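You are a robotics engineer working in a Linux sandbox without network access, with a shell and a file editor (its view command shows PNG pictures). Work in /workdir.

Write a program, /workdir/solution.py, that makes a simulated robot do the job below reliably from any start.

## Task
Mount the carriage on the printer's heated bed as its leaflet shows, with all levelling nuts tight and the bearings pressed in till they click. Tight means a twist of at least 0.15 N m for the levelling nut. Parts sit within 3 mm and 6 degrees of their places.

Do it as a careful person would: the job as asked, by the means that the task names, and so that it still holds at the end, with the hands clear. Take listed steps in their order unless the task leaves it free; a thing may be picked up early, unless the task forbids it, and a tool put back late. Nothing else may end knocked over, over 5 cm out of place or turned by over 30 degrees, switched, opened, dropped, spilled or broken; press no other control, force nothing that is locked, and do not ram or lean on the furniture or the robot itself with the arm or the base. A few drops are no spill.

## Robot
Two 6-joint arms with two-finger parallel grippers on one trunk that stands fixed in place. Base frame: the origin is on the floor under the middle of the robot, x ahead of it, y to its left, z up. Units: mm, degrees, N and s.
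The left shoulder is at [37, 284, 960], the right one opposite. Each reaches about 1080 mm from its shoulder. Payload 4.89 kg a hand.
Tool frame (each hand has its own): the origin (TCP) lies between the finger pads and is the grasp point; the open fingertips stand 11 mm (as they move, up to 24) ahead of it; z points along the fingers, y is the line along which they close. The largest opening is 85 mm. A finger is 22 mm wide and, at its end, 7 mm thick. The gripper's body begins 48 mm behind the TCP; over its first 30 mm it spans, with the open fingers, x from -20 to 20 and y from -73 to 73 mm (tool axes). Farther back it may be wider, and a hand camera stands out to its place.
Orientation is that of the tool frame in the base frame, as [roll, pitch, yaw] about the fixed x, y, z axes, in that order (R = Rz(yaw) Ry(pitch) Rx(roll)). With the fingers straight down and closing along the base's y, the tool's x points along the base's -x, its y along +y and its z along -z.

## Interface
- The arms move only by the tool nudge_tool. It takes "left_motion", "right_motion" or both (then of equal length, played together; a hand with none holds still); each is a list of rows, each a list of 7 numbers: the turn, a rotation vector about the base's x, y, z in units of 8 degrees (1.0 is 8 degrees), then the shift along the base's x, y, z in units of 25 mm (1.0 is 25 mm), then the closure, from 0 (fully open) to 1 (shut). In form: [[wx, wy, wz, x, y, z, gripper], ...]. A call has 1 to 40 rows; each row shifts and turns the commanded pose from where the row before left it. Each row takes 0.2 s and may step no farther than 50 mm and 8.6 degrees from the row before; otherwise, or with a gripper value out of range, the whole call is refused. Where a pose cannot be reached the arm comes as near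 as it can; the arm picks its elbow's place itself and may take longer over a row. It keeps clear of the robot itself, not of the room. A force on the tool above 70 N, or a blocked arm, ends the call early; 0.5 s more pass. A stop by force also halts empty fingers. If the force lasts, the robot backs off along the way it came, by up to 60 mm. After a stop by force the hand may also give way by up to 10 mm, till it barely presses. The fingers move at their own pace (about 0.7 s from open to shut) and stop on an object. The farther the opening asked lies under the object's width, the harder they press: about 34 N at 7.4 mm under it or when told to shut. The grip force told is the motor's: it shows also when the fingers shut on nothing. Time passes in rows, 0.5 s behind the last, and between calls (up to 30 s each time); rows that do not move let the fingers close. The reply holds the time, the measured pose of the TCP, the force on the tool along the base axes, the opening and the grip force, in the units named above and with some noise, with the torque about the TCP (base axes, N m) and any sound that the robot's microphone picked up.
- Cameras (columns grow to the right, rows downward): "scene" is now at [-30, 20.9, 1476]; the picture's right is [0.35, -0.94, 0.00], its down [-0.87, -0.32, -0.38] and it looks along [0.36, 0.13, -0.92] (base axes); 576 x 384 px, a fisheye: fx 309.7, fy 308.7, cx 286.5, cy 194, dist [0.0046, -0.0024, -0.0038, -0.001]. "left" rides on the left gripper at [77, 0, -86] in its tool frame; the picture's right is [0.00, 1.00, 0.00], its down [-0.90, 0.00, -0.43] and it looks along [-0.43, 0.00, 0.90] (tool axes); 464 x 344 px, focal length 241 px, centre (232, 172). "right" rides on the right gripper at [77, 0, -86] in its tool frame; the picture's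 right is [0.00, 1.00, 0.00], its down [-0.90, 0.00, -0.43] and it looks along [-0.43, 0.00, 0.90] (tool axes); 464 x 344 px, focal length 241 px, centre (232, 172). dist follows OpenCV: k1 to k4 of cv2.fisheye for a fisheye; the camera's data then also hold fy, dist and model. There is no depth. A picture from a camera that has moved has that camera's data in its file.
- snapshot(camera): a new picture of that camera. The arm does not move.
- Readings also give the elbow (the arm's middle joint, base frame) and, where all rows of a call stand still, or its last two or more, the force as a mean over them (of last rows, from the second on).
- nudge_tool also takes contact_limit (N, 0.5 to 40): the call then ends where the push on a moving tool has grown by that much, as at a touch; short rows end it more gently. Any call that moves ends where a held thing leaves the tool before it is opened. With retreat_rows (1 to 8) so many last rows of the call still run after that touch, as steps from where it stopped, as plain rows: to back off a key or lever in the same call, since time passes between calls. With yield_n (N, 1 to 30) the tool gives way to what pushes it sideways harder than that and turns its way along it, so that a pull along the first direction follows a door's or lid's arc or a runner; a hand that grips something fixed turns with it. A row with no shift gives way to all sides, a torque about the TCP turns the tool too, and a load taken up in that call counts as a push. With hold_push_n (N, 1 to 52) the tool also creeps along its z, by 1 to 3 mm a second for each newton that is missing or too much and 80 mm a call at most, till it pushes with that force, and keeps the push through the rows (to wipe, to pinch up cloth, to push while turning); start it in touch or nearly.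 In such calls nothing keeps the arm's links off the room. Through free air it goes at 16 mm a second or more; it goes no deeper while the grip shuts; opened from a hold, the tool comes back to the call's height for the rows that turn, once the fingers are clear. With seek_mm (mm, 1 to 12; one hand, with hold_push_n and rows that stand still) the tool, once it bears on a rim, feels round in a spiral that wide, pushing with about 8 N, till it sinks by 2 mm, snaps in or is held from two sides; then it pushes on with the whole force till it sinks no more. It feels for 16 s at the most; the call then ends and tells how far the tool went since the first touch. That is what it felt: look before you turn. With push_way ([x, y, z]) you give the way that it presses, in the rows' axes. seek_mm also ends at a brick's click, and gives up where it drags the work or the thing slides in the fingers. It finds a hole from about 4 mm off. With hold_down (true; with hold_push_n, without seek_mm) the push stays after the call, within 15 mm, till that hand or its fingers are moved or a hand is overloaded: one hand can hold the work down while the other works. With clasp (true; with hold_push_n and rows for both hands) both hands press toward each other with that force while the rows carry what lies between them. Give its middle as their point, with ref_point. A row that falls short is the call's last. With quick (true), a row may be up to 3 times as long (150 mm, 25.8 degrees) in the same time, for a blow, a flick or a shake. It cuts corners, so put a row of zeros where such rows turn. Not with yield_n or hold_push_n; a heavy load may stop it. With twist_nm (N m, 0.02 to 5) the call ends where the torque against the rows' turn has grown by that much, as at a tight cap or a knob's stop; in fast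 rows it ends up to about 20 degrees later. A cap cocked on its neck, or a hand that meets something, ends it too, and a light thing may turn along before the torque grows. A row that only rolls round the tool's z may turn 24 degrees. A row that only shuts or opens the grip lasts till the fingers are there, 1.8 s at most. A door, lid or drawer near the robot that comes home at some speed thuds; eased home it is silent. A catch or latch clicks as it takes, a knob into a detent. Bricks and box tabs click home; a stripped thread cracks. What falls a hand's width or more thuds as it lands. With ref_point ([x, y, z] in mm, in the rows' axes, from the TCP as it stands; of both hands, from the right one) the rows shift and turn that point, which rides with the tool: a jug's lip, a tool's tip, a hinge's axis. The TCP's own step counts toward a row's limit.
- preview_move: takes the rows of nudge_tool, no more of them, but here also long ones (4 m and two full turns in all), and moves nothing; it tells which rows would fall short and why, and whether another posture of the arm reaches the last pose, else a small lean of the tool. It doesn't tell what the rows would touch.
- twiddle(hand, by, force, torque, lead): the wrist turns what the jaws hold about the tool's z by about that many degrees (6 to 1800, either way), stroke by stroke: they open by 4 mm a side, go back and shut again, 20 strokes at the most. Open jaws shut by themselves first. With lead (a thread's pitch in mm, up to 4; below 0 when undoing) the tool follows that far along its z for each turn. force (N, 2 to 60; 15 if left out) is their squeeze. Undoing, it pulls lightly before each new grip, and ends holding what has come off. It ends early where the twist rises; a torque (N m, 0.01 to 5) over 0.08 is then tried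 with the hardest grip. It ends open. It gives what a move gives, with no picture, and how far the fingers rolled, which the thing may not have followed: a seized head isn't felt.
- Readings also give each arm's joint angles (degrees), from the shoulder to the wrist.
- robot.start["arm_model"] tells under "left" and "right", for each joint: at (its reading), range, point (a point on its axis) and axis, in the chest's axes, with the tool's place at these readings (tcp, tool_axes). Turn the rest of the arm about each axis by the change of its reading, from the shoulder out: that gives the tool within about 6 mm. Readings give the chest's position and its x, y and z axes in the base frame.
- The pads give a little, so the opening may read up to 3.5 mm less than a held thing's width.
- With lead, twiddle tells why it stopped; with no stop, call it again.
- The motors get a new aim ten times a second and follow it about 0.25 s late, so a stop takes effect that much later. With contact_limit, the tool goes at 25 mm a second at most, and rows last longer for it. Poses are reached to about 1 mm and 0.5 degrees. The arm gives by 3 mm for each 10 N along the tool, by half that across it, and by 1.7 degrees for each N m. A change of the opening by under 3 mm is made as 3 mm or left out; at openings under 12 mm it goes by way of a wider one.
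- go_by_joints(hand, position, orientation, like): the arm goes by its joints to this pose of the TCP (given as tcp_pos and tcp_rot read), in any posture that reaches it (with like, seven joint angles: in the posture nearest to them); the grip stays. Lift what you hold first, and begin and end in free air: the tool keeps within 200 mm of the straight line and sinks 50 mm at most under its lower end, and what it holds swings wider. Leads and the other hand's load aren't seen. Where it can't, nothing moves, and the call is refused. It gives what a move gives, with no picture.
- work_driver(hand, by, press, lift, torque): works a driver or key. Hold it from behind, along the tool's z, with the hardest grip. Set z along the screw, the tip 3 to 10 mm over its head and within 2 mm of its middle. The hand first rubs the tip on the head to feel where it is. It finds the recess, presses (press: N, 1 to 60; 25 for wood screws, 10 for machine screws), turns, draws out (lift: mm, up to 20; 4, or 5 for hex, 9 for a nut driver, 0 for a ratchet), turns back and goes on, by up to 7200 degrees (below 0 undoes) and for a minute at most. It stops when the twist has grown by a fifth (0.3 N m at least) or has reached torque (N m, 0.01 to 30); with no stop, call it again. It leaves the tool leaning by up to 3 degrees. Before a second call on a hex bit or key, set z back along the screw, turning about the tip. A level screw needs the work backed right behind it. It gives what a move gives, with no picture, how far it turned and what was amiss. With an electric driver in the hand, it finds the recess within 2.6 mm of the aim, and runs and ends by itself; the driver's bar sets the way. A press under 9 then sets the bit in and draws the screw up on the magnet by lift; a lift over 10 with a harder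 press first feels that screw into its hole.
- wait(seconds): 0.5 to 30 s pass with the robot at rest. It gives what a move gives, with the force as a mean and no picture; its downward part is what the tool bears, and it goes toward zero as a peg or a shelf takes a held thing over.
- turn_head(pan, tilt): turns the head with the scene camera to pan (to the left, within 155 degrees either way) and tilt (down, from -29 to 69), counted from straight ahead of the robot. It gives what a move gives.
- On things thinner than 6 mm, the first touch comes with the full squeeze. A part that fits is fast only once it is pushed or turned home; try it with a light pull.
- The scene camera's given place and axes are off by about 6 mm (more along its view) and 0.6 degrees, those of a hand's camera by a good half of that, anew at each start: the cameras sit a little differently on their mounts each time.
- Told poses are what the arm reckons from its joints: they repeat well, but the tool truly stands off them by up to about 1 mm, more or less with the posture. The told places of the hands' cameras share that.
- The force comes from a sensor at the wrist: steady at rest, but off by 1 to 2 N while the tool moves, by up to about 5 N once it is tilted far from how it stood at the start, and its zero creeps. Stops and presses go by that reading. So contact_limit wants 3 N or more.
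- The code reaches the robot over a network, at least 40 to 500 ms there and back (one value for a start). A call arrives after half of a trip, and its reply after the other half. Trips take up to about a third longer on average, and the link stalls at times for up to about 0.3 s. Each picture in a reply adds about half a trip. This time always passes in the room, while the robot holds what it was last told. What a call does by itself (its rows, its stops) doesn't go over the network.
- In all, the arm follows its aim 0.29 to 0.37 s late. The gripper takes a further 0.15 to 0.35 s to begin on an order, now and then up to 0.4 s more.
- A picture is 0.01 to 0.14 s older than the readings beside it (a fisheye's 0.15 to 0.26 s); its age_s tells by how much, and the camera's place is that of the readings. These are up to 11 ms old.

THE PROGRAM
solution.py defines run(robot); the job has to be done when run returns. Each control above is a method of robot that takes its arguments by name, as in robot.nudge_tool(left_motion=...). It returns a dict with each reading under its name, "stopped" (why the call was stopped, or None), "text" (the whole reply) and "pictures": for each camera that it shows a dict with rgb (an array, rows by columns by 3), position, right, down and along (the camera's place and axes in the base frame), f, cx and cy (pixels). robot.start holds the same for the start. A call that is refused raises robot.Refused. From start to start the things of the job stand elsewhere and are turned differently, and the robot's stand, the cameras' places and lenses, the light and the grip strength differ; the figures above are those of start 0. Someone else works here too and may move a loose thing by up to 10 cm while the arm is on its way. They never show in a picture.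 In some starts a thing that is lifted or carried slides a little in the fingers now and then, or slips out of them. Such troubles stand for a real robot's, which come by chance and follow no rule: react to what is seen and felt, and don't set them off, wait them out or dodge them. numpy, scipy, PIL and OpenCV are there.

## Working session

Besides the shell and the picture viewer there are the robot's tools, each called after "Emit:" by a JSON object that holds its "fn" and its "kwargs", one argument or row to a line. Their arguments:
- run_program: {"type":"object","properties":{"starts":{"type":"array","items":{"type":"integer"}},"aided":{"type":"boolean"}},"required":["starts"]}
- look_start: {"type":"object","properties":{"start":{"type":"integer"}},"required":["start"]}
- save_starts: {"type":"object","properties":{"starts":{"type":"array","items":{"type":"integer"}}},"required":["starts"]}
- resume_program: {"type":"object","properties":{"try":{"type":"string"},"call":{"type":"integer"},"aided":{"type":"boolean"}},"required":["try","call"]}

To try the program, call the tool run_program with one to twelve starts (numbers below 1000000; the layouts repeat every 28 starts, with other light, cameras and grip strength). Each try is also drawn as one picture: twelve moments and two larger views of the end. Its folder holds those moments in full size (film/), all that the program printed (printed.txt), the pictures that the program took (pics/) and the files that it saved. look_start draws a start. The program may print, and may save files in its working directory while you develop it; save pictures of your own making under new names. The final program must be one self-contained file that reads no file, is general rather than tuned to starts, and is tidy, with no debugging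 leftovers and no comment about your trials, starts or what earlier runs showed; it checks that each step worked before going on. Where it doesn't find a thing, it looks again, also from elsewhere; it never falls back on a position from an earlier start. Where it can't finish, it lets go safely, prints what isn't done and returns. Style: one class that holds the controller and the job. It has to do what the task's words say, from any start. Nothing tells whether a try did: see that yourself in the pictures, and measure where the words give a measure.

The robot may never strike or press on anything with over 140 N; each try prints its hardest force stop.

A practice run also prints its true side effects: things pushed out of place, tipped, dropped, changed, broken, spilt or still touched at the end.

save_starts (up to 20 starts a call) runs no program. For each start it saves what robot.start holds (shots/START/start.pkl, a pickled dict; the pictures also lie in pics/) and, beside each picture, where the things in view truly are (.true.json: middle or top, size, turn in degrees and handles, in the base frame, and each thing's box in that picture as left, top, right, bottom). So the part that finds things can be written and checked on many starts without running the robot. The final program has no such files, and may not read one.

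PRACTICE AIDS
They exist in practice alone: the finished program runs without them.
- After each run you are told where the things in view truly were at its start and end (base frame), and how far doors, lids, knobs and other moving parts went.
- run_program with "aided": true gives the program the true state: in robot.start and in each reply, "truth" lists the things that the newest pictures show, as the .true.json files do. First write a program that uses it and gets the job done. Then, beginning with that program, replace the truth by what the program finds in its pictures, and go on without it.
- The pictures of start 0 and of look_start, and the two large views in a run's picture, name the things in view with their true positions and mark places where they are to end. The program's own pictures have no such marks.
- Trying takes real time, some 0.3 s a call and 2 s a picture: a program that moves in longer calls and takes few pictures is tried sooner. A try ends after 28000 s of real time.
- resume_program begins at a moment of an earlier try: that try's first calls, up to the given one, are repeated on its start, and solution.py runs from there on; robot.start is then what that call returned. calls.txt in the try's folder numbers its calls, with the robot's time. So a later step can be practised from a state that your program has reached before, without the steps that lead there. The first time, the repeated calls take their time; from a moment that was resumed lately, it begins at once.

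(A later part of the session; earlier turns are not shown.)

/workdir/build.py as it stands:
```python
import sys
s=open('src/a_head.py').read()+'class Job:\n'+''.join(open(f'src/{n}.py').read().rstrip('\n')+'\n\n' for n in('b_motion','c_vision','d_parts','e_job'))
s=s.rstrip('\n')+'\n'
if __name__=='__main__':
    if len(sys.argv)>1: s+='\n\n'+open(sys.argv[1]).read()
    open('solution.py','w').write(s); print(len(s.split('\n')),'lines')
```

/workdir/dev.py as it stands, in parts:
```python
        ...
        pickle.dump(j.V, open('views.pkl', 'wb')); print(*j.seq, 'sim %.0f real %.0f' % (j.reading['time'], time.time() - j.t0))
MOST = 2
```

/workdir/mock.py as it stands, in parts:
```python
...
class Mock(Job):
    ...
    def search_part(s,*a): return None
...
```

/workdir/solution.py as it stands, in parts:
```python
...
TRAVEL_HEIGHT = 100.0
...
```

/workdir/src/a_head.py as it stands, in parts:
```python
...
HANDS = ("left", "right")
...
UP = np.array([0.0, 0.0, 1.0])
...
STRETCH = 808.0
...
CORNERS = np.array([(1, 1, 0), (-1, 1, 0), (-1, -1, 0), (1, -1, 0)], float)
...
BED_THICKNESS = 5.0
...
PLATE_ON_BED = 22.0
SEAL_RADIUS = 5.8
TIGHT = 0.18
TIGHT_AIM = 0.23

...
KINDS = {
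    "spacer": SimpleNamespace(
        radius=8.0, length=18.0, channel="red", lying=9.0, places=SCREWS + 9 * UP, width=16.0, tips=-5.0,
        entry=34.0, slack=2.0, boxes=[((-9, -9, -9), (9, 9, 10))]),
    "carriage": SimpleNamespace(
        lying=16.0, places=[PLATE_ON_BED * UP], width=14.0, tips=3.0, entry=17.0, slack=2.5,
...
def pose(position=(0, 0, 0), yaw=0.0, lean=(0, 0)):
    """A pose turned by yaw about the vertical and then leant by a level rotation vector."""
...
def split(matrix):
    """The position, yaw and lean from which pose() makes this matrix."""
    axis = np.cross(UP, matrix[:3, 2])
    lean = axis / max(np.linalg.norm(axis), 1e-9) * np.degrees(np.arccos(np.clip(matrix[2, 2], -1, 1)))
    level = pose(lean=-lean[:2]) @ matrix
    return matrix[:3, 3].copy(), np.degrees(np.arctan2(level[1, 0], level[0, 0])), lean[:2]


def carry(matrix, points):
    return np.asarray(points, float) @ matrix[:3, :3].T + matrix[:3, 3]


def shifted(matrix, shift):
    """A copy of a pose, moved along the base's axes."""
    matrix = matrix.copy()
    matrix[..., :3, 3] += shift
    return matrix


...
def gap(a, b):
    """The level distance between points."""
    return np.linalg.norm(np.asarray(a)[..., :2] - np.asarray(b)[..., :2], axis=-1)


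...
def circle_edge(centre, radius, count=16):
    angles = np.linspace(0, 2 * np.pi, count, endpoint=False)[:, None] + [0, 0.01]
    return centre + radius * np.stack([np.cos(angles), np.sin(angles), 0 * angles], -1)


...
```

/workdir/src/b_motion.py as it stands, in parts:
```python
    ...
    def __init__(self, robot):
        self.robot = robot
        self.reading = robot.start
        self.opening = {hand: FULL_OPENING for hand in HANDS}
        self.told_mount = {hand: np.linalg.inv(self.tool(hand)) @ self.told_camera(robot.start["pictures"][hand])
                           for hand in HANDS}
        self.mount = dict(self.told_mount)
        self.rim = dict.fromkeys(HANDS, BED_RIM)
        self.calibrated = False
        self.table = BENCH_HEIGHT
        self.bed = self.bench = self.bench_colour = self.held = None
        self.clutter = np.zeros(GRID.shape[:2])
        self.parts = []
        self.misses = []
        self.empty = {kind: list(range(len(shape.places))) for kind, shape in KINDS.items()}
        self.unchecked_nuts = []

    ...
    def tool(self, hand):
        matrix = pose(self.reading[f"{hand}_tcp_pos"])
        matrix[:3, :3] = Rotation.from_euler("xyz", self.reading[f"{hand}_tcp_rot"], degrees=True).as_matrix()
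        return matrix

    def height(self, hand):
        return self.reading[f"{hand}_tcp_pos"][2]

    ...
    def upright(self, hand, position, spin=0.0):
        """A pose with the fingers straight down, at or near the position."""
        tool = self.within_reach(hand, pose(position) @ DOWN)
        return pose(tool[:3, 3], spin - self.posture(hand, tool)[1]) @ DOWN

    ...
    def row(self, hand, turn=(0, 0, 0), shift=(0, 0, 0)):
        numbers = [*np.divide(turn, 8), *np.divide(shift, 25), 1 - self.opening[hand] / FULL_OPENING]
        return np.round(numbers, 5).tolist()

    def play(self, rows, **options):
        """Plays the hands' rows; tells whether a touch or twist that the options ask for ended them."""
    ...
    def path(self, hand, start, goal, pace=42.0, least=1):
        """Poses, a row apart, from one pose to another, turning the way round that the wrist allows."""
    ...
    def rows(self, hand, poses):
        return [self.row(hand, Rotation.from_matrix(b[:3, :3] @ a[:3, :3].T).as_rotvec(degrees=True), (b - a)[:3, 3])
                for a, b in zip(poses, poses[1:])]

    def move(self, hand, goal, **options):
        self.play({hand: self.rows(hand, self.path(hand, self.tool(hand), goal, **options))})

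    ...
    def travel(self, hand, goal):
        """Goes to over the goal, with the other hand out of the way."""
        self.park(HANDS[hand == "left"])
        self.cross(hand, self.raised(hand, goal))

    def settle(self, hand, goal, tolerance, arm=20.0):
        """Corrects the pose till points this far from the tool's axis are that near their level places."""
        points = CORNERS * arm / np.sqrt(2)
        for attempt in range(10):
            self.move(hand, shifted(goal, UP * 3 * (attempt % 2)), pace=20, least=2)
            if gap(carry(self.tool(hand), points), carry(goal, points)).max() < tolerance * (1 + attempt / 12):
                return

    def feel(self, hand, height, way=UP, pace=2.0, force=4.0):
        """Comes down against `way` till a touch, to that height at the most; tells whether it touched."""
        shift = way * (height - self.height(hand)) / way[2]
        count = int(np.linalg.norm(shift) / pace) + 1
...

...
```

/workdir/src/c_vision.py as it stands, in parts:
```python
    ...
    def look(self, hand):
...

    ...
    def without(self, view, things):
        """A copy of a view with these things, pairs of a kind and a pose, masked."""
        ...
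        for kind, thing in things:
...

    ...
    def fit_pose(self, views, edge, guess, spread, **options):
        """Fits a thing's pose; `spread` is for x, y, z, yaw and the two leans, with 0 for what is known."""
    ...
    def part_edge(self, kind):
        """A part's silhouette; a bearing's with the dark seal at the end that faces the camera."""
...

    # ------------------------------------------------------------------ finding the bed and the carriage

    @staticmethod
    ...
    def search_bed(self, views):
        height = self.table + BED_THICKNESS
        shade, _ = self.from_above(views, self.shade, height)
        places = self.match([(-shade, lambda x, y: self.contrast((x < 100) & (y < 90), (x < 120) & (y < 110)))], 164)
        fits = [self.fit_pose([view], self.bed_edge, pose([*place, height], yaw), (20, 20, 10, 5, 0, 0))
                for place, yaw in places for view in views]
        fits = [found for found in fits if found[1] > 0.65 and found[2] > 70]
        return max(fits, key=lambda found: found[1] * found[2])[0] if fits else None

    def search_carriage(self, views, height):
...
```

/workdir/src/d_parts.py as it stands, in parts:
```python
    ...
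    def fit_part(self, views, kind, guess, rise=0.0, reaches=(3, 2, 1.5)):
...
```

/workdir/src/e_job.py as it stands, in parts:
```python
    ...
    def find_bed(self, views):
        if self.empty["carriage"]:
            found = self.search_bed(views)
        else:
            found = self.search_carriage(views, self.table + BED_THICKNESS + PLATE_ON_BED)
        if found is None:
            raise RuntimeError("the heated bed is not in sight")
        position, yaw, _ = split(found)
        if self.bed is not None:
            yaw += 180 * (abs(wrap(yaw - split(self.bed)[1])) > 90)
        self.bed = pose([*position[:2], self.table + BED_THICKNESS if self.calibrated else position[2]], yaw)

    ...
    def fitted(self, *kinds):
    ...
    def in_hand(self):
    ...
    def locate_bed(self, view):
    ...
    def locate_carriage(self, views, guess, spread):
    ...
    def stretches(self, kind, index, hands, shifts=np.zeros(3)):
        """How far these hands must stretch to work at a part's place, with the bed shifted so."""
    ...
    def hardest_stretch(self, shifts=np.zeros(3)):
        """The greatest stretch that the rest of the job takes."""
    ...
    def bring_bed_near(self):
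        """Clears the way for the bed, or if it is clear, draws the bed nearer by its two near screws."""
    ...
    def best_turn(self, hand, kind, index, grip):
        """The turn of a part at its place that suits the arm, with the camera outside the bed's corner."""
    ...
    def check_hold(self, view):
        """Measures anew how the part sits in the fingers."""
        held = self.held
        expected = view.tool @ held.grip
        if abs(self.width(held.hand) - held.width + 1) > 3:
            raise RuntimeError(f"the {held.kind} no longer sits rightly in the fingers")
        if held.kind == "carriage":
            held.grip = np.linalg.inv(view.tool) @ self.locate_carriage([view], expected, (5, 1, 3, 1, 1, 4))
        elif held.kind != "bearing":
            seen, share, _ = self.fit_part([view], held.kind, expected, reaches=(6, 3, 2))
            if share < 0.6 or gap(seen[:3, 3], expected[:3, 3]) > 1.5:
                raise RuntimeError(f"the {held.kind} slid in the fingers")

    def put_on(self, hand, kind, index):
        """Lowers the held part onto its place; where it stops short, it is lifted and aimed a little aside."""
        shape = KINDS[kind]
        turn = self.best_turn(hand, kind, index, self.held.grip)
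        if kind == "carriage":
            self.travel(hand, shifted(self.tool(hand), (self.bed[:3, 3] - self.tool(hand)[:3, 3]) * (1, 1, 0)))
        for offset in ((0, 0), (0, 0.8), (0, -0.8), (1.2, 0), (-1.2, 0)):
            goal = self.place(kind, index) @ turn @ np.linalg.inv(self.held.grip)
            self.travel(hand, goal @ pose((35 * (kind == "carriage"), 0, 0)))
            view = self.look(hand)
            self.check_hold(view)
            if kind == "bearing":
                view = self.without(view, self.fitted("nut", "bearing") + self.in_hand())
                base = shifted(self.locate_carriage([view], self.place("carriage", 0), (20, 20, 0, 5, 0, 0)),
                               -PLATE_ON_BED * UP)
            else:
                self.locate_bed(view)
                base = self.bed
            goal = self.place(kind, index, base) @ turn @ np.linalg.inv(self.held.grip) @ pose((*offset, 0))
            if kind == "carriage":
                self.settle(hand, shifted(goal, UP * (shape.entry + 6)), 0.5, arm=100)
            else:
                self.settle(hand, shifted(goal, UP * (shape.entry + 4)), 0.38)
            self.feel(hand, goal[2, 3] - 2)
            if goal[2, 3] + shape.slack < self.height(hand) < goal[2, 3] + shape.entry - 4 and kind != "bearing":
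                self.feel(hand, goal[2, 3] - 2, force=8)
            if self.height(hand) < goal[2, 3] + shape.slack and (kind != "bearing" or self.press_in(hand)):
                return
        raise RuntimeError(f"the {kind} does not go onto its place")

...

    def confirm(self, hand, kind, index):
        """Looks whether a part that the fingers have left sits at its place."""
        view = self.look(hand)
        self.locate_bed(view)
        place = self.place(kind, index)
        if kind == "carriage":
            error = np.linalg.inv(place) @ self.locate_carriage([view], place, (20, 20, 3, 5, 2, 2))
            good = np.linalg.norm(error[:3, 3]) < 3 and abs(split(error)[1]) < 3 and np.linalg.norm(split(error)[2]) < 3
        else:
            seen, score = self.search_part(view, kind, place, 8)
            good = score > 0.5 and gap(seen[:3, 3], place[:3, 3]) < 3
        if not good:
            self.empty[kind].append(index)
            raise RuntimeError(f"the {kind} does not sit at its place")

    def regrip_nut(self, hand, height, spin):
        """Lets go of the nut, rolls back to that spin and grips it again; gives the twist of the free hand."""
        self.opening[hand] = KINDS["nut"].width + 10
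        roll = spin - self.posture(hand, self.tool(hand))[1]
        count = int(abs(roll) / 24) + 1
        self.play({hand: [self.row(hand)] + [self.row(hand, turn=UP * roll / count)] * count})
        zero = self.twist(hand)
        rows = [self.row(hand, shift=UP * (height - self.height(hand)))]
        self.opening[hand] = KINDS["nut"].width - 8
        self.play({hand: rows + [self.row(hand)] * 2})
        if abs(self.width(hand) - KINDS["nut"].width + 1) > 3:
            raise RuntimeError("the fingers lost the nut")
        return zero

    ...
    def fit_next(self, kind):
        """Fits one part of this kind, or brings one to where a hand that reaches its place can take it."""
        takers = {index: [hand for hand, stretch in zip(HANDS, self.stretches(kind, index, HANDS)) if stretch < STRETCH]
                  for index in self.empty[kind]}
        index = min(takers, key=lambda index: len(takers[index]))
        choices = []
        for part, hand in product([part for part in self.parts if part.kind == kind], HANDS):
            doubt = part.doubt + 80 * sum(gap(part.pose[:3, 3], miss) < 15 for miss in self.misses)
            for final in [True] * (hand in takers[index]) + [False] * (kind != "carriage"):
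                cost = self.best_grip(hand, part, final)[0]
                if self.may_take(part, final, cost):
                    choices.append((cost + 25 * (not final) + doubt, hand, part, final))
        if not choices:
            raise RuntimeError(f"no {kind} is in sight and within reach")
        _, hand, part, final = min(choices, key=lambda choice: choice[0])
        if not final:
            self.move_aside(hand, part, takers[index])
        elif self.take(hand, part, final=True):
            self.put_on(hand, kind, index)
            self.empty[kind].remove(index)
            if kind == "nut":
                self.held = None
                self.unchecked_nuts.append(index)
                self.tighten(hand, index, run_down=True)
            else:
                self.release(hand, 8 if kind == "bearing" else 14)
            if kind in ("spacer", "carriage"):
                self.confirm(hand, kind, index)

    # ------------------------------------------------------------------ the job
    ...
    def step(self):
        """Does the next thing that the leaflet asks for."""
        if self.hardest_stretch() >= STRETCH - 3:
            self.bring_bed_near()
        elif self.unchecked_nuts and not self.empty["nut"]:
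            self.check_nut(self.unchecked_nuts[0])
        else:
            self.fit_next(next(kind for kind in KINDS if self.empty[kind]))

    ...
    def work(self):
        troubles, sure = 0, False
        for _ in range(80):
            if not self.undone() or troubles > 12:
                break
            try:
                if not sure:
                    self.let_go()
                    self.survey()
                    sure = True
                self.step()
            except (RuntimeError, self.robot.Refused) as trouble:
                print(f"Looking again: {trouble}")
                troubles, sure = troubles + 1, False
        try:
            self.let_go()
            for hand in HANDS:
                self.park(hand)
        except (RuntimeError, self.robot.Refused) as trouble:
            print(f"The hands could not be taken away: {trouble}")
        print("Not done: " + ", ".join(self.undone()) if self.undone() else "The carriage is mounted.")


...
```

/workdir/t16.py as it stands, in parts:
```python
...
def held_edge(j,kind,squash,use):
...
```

```bash
cd /workdir; python3 - <<'EOF'
import re
def sub(f,a,b):
    s=open(f).read(); assert s.count(a)==1,(f,a[:50],s.count(a)); open(f,'w').write(s.replace(a,b))
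B='src/b_motion.py'; E='src/e_job.py'; C='src/c_vision.py'; A='src/a_head.py'
sub(B,'''        points = CORNERS * arm / np.sqrt(2)
        for attempt in range(10):
            self.move(hand, shifted(goal, UP * 3 * (attempt % 2)), pace=20, least=2)
            if gap(carry(self.tool(hand), points), carry(goal, points)).max() < tolerance * (1 + attempt / 12):
                return
''','''        points = CORNERS * arm / np.sqrt(2)
        aim = goal
        for attempt in range(10):
            over = self.path(hand, self.tool(hand), shifted(aim, 5 * UP), pace=20)
            self.play({hand: self.rows(hand, [*over, shifted(aim, 2.5 * UP), aim])})
            if gap(carry(self.tool(hand), points), carry(goal, points)).max() < tolerance * (1 + attempt / 12):
                return
            aim = shifted(goal, (self.tool(hand) - goal)[:3, 3] * (0.5, 0.5, 0))
''')
sub(B,'''    def move(self, hand, goal, **options):
        self.play({hand: self.rows(hand, self.path(hand, self.tool(hand), goal, **options))})''','''    def move(self, hand, goal, pace):
        self.play({hand: self.rows(hand, self.path(hand, self.tool(hand), goal, pace))})''')
sub(B,'self.unchecked_nuts = []','self.unconfirmed = []\n        self.unchecked_nuts = []')
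sub(C,'''    # ------------------------------------------------------------------ finding the bed and the carriage
''','''    def held_edge(self, kind):
        """What the fingers leave in sight of a spacer or a nut: its near rim, its far rim and its hole."""
        hole = circle_edge(UP * KINDS[kind].length / 2, HOLE_RADIUS)[:, ::-1]

        def edge(part, view):
            outline = self.part_edge(kind)(part, view)
            return np.concatenate([outline[3:9], outline[21:27], carry(part, hole)])

        return edge

    # ------------------------------------------------------------------ finding the bed and the carriage
''')
sub(A,'SEAL_RADIUS = 5.8\n','SEAL_RADIUS = 5.8\nHOLE_RADIUS = 2.6\n')
sub(C,'''        fits = [self.fit_pose([view], self.bed_edge, pose([*place, height], yaw), (20, 20, 10, 5, 0, 0))
                for place, yaw in places for view in views]
''','''        guesses = [pose([*place, height], yaw) for place, yaw in places] + [self.bed] * (self.bed is not None)
        fits = [self.fit_pose([view], self.bed_edge, guess, (20, 20, 10, 5, 0, 0)) for guess, view in product(guesses, views)]
''')
sub(E,'''        if self.empty["carriage"]:
            found = self.search_bed(views)
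        else:
            found = self.search_carriage(views, self.table + BED_THICKNESS + PLATE_ON_BED)
        if found is None:
''','''        found = None
        if not self.empty["carriage"]:
            found = self.search_carriage(views, self.table + BED_THICKNESS + PLATE_ON_BED)
        if found is None:
            found = self.search_bed(views)
        if found is None:
''')
sub(E,'''            seen, share, _ = self.fit_part([view], held.kind, expected, reaches=(6, 3, 2))
            if share < 0.6 or gap(seen[:3, 3], expected[:3, 3]) > 1.5:
''','''            seen, share, _ = self.fit_pose([view], self.held_edge(held.kind), expected, (5, 5, 0, 0, 0, 0),
                                           channel=KINDS[held.kind].channel, reaches=(10, 6, 3, 2), masked=False)
            if share < 0.2 or abs((seen - expected)[:3, 3] @ view.tool[:3, 0]) > 2.2:
''')
s=open(E).read()
a=s.index('    def put_on('); b=s.index('    def regrip_nut(')
s=s[:a]+'''    def aim(self, hand, kind, index, turn):
        """Looks at a part's place from above; gives the tool's pose that brings the held part there."""
        goal = self.place(kind, index) @ turn @ np.linalg.inv(self.held.grip)
        self.travel(hand, goal @ pose((55 * (kind == "carriage"), 0, 0)))
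        view = self.look(hand)
        self.check_hold(view)
        if kind == "bearing":
            view = self.without(view, self.fitted("nut", "bearing") + self.in_hand())
            carriage = self.locate_carriage([view], self.place("carriage", 0), (20, 20, 0, 5, 0, 0))
            self.bed = shifted(carriage, -PLATE_ON_BED * UP)
        else:
            self.locate_bed(view)
        return self.place(kind, index) @ turn @ np.linalg.inv(self.held.grip)

    def put_on(self, hand, kind, index):
        """Brings the held part onto its place; where it does not go, it is lifted and aimed anew."""
        shape = KINDS[kind]
        turn = self.best_turn(hand, kind, index, self.held.grip)
        if kind == "carriage":
            self.travel(hand, shifted(self.tool(hand), (self.bed[:3, 3] - self.tool(hand)[:3, 3]) * (1, 1, 0)))
        for offset in ((0, 0), (0, 0.8), (0, -0.8), (1.2, 0), (-1.2, 0)) if kind == "bearing" else ((0, 0), (0, 0)):
            goal = self.aim(hand, kind, index, turn) @ pose((*offset, 0))
            if kind == "carriage":
                self.settle(hand, shifted(goal, UP * (shape.entry + 6)), 0.6, arm=100)
            else:
                self.settle(hand, shifted(goal, UP * (shape.entry + 4)), 0.38)
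            self.feel(hand, goal[2, 3] - 2)
            if (self.press_in if kind == "bearing" else self.seat)(hand, goal, goal[2, 3] + shape.slack):
                return
        raise RuntimeError(f"the {kind} does not go onto its place")

    def seat(self, hand, goal, height):
        """Feels round for the screw if the held part has stopped above that height; tells whether it is on."""
        if self.height(hand) > height:
            self.play({hand: [self.row(hand)] * 5}, hold_push_n=8, seek_mm=4)
        if self.height(hand) > height:
            self.feel(hand, goal[2, 3] - 2)
        if self.height(hand) > height:
            return False
        self.bed = shifted(self.bed, (self.tool(hand) - goal)[:3, 3] * (1, 1, 0))
        return True

    def press_in(self, hand, goal, height):
        """Presses the held bearing home if it has sunk into its clip's mouth; tells whether it clicked."""
        for force in (28, 38):
            if self.height(hand) < height and not self.clicked():
                self.play({hand: [self.row(hand)] * 6}, hold_push_n=force)
        return self.clicked()

    def clicked(self):
        return "snap" in self.reading["text"] or "click" in self.reading["text"]

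    def confirm(self, kind, index):
        """Looks whether a part that the fingers have left sits at its place."""
        hand = min(HANDS, key=lambda hand: gap(self.tool(hand)[:3, 3], self.place(kind, index)[:3, 3]))
        if gap(self.tool(hand)[:3, 3], self.place(kind, index)[:3, 3]) > 30:
            hand = HANDS[self.stretches(kind, index, HANDS).argmin()]
            self.travel(hand, self.upright(hand, self.place(kind, index)[:3, 3] + 100 * UP))
        view = self.look(hand)
        self.locate_bed(view)
        self.unconfirmed.remove((kind, index))
        place = self.place(kind, index)
        self.empty[kind].append(index)
        if kind == "carriage":
            error = np.linalg.inv(place) @ self.locate_carriage([view], place, (20, 20, 3, 5, 2, 2))
            good = np.linalg.norm(error[:3, 3]) < 3 and abs(split(error)[1]) < 3 and np.linalg.norm(split(error)[2]) < 3
        else:
            seen, score = self.search_part(view, kind, place, 8)
            good = score > 0.5 and gap(seen[:3, 3], place[:3, 3]) < 3
        if not good:
            raise RuntimeError(f"the {kind} does not sit at its place")
        self.empty[kind].remove(index)

'''+s[b:]
open(E,'w').write(s)
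sub(E,'''            if kind in ("spacer", "carriage"):
                self.confirm(hand, kind, index)
''','''            if kind in ("spacer", "carriage"):
                self.unconfirmed.append((kind, index))
''')
sub(E,'''        if self.hardest_stretch() >= STRETCH - 3:
            self.bring_bed_near()
''','''        if self.unconfirmed:
            self.confirm(*self.unconfirmed[0])
        elif self.hardest_stretch() >= STRETCH - 3:
            self.bring_bed_near()
''')
sub(E,'range(80)','range(120)'); sub(E,'troubles > 12','troubles > 20')
EOF
grep -n "self.move(" src/*.py; grep -n "least" src/*.py; sed -n 1,60p mock.py
```

```text
src/b_motion.py:112:            self.move(hand, self.raised(hand, self.tool(hand)), pace=20)
src/e_job.py:183:        self.move(held.hand, self.within_reach(held.hand, shifted(tool, 35 * UP)), pace=20)
src/b_motion.py:86:    def path(self, hand, start, goal, pace=42.0, least=1):
src/b_motion.py:92:        count = int(np.ceil(max(least, np.linalg.norm(change[:3]) / pace, np.linalg.norm(change[3:]) / 8)))
from vt import *
import copy,traceback
D=logs(); M_=pickle.load(open('cal.pkl','rb'))
N={'linear bearing':'bearing','levelling nut':'nut','silicone spacer':'spacer','bed carriage':'carriage'}
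class Rob:
    Refused=ValueError
    def __init__(s,T):
        s.T=T; s.p={h:pose((400,300*SIDE[h],1020))@DOWN for h in HANDS}; s.w={h:85. for h in HANDS}; s.t=0; s.worst={}; s.job=None
        s.start=s.rd(); s.start['pictures']={}
        for h in HANDS:
            c=s.p[h]@M; s.start['pictures'][h]=dict(position=c[:3,3],right=c[:3,0],down=c[:3,1],along=c[:3,2])
    def rd(s):
        r=dict(stopped=None,text='snap',time=s.t)
        for h in HANDS:
            r[h+'_tcp_pos']=list(s.p[h][:3,3]); r[h+'_tcp_rot']=list(Rotation.from_matrix(s.p[h][:3,:3]).as_euler('xyz',degrees=True))
            r[h+'_grip_width']=s.w[h]+(7 if s.w[h]<17 or s.w[h]==26 or abs(s.w[h]-26)<.1 else 0); r[h+'_wrist_torque']=[0,0,0]
        return r
    def note(s,k,v): s.worst[k]=max(s.worst.get(k,-1e9),round(float(v),1))
    def nudge_tool(s,**k):
        for h in HANDS:
            rows=k.get(h+'_motion',[]); assert len(rows)<=40
            for r in rows:
                r=np.array(r); assert np.linalg.norm(r[3:6])<=2.0 and (np.linalg.norm(r[:3])*8<=8.6 or (not r[[0,1,3,4,5]].any() and abs(r[2])<=3)),r
                s.p[h]=s.p[h].copy(); s.p[h][:3,:3]=Rotation.from_rotvec(r[:3]*8,degrees=True).as_matrix()@s.p[h][:3,:3]; s.p[h][:3,3]+=25*r[3:6]; s.w[h]=85*(1-r[6])
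                st,sp=Job.posture(h,s.p[h]); s.note('stretch',st); s.note('spin',abs(sp))
                P=carry(s.p[h],hand_outline(s.w[h]))
                if s.job.held and s.job.held.kind=='carriage' and s.job.held.hand==h: P=np.r_[P,carry(s.p[h]@s.job.held.grip,CORNERS*PLATE_HALF-4*UP)]
                s.note('table',740-P[:,2].min())
                for t in s.T:
                    if 'leaflet' in t['name']:
                        yaw=t['yaw']; L=(P-t['centre'])@pose(yaw=yaw)[:3,:3]
                        ax=0 if t['size'][0]<t['size'][1] else 1
                        sg=np.sign(np.array(t['centre'])@pose(yaw=yaw)[:3,ax]); d=L[:,ax]*sg+t['size'][ax]/2-(P[:,2]-740)*0.5
                        lv=np.minimum.reduce([d,t['size'][1-ax]/2-abs(L[:,1-ax]),1005-P[:,2]]).max(); s.note('leaflet',lv); lv>-3 and s.job.log.append('!%.0f@%s'%(lv,sys._getframe(2).f_code.co_name))
        s.t+=0.9+0.2*max(len(k.get(h+'_motion',[])) for h in HANDS)
        return s.rd()
    def wait(s,seconds): s.t+=.9; return s.rd()
class Mock(Job):
    def look(s,h): s.robot.t+=1.5
    def survey(s):
        if s.calibrated: raise KeyError('resurvey')
        s.calibrated=True; s.mount,s.bed,_=copy.deepcopy(M_[s.s]); s.find_things(views(s,D[s.s][0],['A','B','cal']))
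        if any(sum(part.kind == kind and not part.doubt for part in s.parts) < len(places) for kind, places in s.empty.items()):
            s.log.append('CLOSE'); s.find_things(views(s,D[s.s][0],['A','B','cal','fine']))
        for p in s.parts:
            t=min((t for t in s.robot.T if N.get(t['name'])==p.kind),key=lambda t:gap(t['centre'],p.pose[:3,3])); e=gap(t['centre'],p.pose[:3,3])
            ey=wrap(split(p.pose)[1]-t['yaw']-90,180)*(p.kind=='bearing')
            if e>7 or p.doubt or abs(ey)>18: s.log.append('[%s e%.0f y%.0f d%.0f]'%(p.kind[0],e,ey,p.doubt))
    def search_part(s,*a): return None
    def inspect(s,h,part,tool):
        p=part.pose
        try: Job.inspect(s,h,part,tool)
        except (TypeError,AttributeError): pass
        part.pose=p
    def locate_bed(s,v): pass
    def locate_carriage(s,v,g,sp): return g
    def without(s,v,t): return v
    def check_hold(s,v): pass
    def confirm(s,*a): pass
    def tighten(s,h,i,run_down): s.robot.t+=70 if run_down else 6; s.release(h)
```

```bash
cd /workdir; python3 - <<'EOF'
def sub(f,a,b):
    s=open(f).read(); assert s.count(a)==1,(f,a[:50],s.count(a)); open(f,'w').write(s.replace(a,b))
E='src/e_job.py'
s=open(E).read()
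a=s.index('    def confirm('); b=s.index('    def regrip_nut(')
s=s[:a]+'''    def confirm(self, hand, kind, index):
        """Looks whether a part that the fingers have left sits at its place."""
        above = self.place(kind, index)[:3, 3] + TRAVEL_HEIGHT * UP
        if gap(self.tool(hand)[:3, 3], above) > 30:
            self.travel(hand, self.upright(hand, above))
        view = self.look(hand)
        self.locate_bed(view)
        place = self.place(kind, index)
        if kind == "carriage":
            seen, share, _ = self.fit_pose([view], self.plate_edge, place, (20, 20, 3, 5, 2, 2))
            good = share > 0.55 and max(map(np.linalg.norm, split(np.linalg.inv(place) @ seen))) < 3
        else:
            seen, score = self.search_part(view, kind, place, 8)
            good = score > 0.5 and gap(seen[:3, 3], place[:3, 3]) < 3
        self.unconfirmed = None
        if not good:
            self.empty[kind].append(index)
            raise RuntimeError(f"the {kind} does not sit at its place")

'''+s[b:]
open(E,'w').write(s)
sub(E,'self.unconfirmed.append((kind, index))','self.unconfirmed = (hand, kind, index)')
sub(E,'self.confirm(*self.unconfirmed[0])','self.confirm(*self.unconfirmed)')
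sub('src/b_motion.py','        self.unconfirmed = []\n','')
sub('src/b_motion.py','self.bench_colour = self.held = None','self.bench_colour = self.held = self.unconfirmed = None')
sub('dev.py','MOST = 2','MOST = 9')
EOF
sed -n 60,100p mock.py; python3 build.py dev.py; python3 -m pyflakes solution.py 2>&1 | head; timeout 500 python3 mock.py 2>&1 | tail -30
```

```text
    def tighten(s,h,i,run_down): s.robot.t+=70 if run_down else 6; s.release(h)
    def take(s,h,part,final):
        c,n=s.best_grip(h,part,final); t=part.pose@GRIPS[part.kind].tool[n]
        s.log.append('%s%s%s'%(h[0].upper(),part.kind[0],'' if final else '~%d'%round(np.linalg.norm(split(t@DOWN)[2])))+('(%.0f)'%c if c>15 else ''))
        return Job.take(s,h,part,final)
    def set_down(s,t):
        Job.set_down(s,t); p=s.parts.pop(); p.pose[2,3]+=3; s.log.append('room%.0f'%s.depth_in(s.bench&(s.obstacles()==0))[s.cell(p.pose[:3,3])]); s.parts.append(p)
    def pull_bed(s,sh): s.log.append('PULL%d,%d'%tuple(sh[:2])); Job.pull_bed(s,sh)
for s in ([int(a) for a in sys.argv[1:]] or D):
    r=Rob(D[s][1]); j=Mock(r); r.job=j; j.s=s; j.log=[]; t0=time.time()
    try: j.work()
    except Exception: traceback.print_exc(limit=-2)
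    print(s%28,' '.join(j.log),r.worst,'t%.0f cpu%.0f'%(r.t,time.time()-t0),flush=True)
1347 lines
python3.13: No module named pyflakes
Not done: 3 x spacer not fitted, 1 x carriage not fitted, 4 x nut not fitted, 4 x bearing not fitted
14 CLOSE [b e3 y33 d0] [b e7 y10 d0] [b e6 y21 d115] [b e158 y33 d181] Ls {'stretch': 796.5, 'spin': 154.4, 'table': -4.0, 'leaflet': -81.0} t40 cpu15
Not done: 3 x spacer not fitted, 1 x carriage not fitted, 4 x nut not fitted, 4 x bearing not fitted
16 [b e3 y29 d0] [b e4 y-21 d0] [b e3 y-23 d0] [b e339 y-5 d190] Rs~0 room46 Ls~0 room46 Rs~0 room39 Lb~0 room46 PULL-116,-32 Ls {'stretch': 792.6, 'spin': 114.8, 'table': -1.0, 'leaflet': -181.4} t193 cpu18
Not done: 3 x spacer not fitted, 1 x carriage not fitted, 4 x nut not fitted, 4 x bearing not fitted
20 CLOSE [b e3 y40 d0] [b e6 y-13 d5] Rs~0 room46 Rn~0 room46 PULL-48,12 Rs {'stretch': 774.5, 'spin': 118.8, 'table': -0.8, 'leaflet': -146.2} t123 cpu21
Not done: 3 x spacer not fitted, 1 x carriage not fitted, 4 x nut not fitted, 4 x bearing not fitted
0 [b e2 y-26 d0] [b e347 y-50 d65] [b e376 y-38 d97] PULL-12,-8 Rs {'stretch': 795.4, 'spin': 114.2, 'table': -4.0, 'leaflet': -51.8} t62 cpu9
Not done: 3 x spacer not fitted, 1 x carriage not fitted, 4 x nut not fitted, 4 x bearing not fitted
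1 [b e3 y41 d0] [b e208 y14 d182] Rs {'stretch': 710.2, 'spin': 116.9, 'table': -4.0, 'leaflet': -164.7} t40 cpu8
Not done: 3 x spacer not fitted, 1 x carriage not fitted, 4 x nut not fitted, 4 x bearing not fitted
5 [b e10 y-6 d0] Rs {'stretch': 754.9, 'spin': 146.3, 'table': -4.0, 'leaflet': -96.3} t39 cpu9
Not done: 3 x spacer not fitted, 1 x carriage not fitted, 4 x nut not fitted, 4 x bearing not fitted
8 [b e3 y-25 d0] [b e10 y18 d0] [b e216 y-29 d169] [b e166 y31 d184] Ls {'stretch': 744.5, 'spin': 158.0, 'table': -4.0, 'leaflet': -68.7} t40 cpu10
Not done: 3 x spacer not fitted, 1 x carriage not fitted, 4 x nut not fitted, 4 x bearing not fitted
9 PULL-12,0 Rs {'stretch': 759.9, 'spin': 114.2, 'table': -4.0, 'leaflet': -116.4} t63 cpu9
Not done: 3 x spacer not fitted, 1 x carriage not fitted, 4 x nut not fitted, 4 x bearing not fitted
18 CLOSE [b e1 y19 d0] [b e84 y-20 d148] Rs~0 room42 Ln~0 room38 PULL-72,32 Rs {'stretch': 804.7, 'spin': 131.4, 'table': -0.8, 'leaflet': -108.1} t127 cpu21
Not done: 3 x spacer not fitted, 1 x carriage not fitted, 4 x nut not fitted, 4 x bearing not fitted
19 [b e9 y-23 d0] [b e265 y-87 d27] [b e150 y-33 d143] Rs {'stretch': 737.9, 'spin': 111.9, 'table': -4.0, 'leaflet': -148.5} t36 cpu8
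Not done: 3 x spacer not fitted, 1 x carriage not fitted, 4 x nut not fitted, 4 x bearing not fitted
22 [b e4 y-19 d0] [b e5 y19 d0] Rs {'stretch': 723.0, 'spin': 113.4, 'table': -4.0, 'leaflet': -140.9} t39 cpu8
Not done: 3 x spacer not fitted, 1 x carriage not fitted, 4 x nut not fitted, 4 x bearing not fitted
23 [b e135 y22 d129] [b e128 y-38 d172] [b e367 y5 d180] Ls {'stretch': 804.0, 'spin': 127.6, 'table': -4.0, 'leaflet': -199.1} t38 cpu10
Not done: 3 x spacer not fitted, 1 x carriage not fitted, 4 x nut not fitted, 4 x bearing not fitted
25 [b e4 y-34 d0] [b e125 y-22 d0] [b e1 y-34 d0] Ls {'stretch': 732.7, 'spin': 152.9, 'table': -4.0, 'leaflet': -141.6} t39 cpu9
Not done: 3 x spacer not fitted, 1 x carriage not fitted, 4 x nut not fitted, 4 x bearing not fitted
26 [b e4 y28 d0] [b e6 y-47 d0] [b e7 y2 d0] [b e236 y87 d83] Ln~0 room42 PULL-56,28 Rs {'stretch': 795.5, 'spin': 126.0, 'table': -0.8, 'leaflet': -160.0} t94 cpu12
Not done: 3 x spacer not fitted, 1 x carriage not fitted, 4 x nut not fitted, 4 x bearing not fitted
27 [b e0 y35 d0] [b e386 y-46 d77] Ls {'stretch': 795.7, 'spin': 144.9, 'table': -4.0, 'leaflet': -121.5} t38 cpu9
```

```bash
cd /workdir; sed -i 's/def confirm(s,\*a): pass/def confirm(s,*a): s.unconfirmed=None/' mock.py; timeout 500 python3 mock.py 44 28 2>&1 | tail; python3 build.py dev.py
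```

```text
The carriage is mounted.
16 [b e3 y29 d0] [b e4 y-21 d0] [b e3 y-23 d0] [b e339 y-5 d190] Rs~0 room46 Ls~0 room46 Rs~0 room39 Lb~0 room46 PULL-116,-32 Ls Rs Rs Ls Lc Ln Rn Rn Rn~15 room46 Ln Lb Rb Rb Rb~25(23) room43 Rb {'stretch': 811.7, 'spin': 129.9, 'table': 0.5, 'leaflet': -28.4} t997 cpu42
The carriage is mounted.
0 [b e2 y-26 d0] [b e347 y-50 d65] [b e376 y-38 d97] PULL-12,-8 Rs Ls Ls Rs Lc Rn Rn~0 room48 Ln Rn Rn Lb Rb Rb Rb {'stretch': 807.9, 'spin': 155.8, 'table': -0.8, 'leaflet': -21.6} t833 cpu33
1347 lines
```

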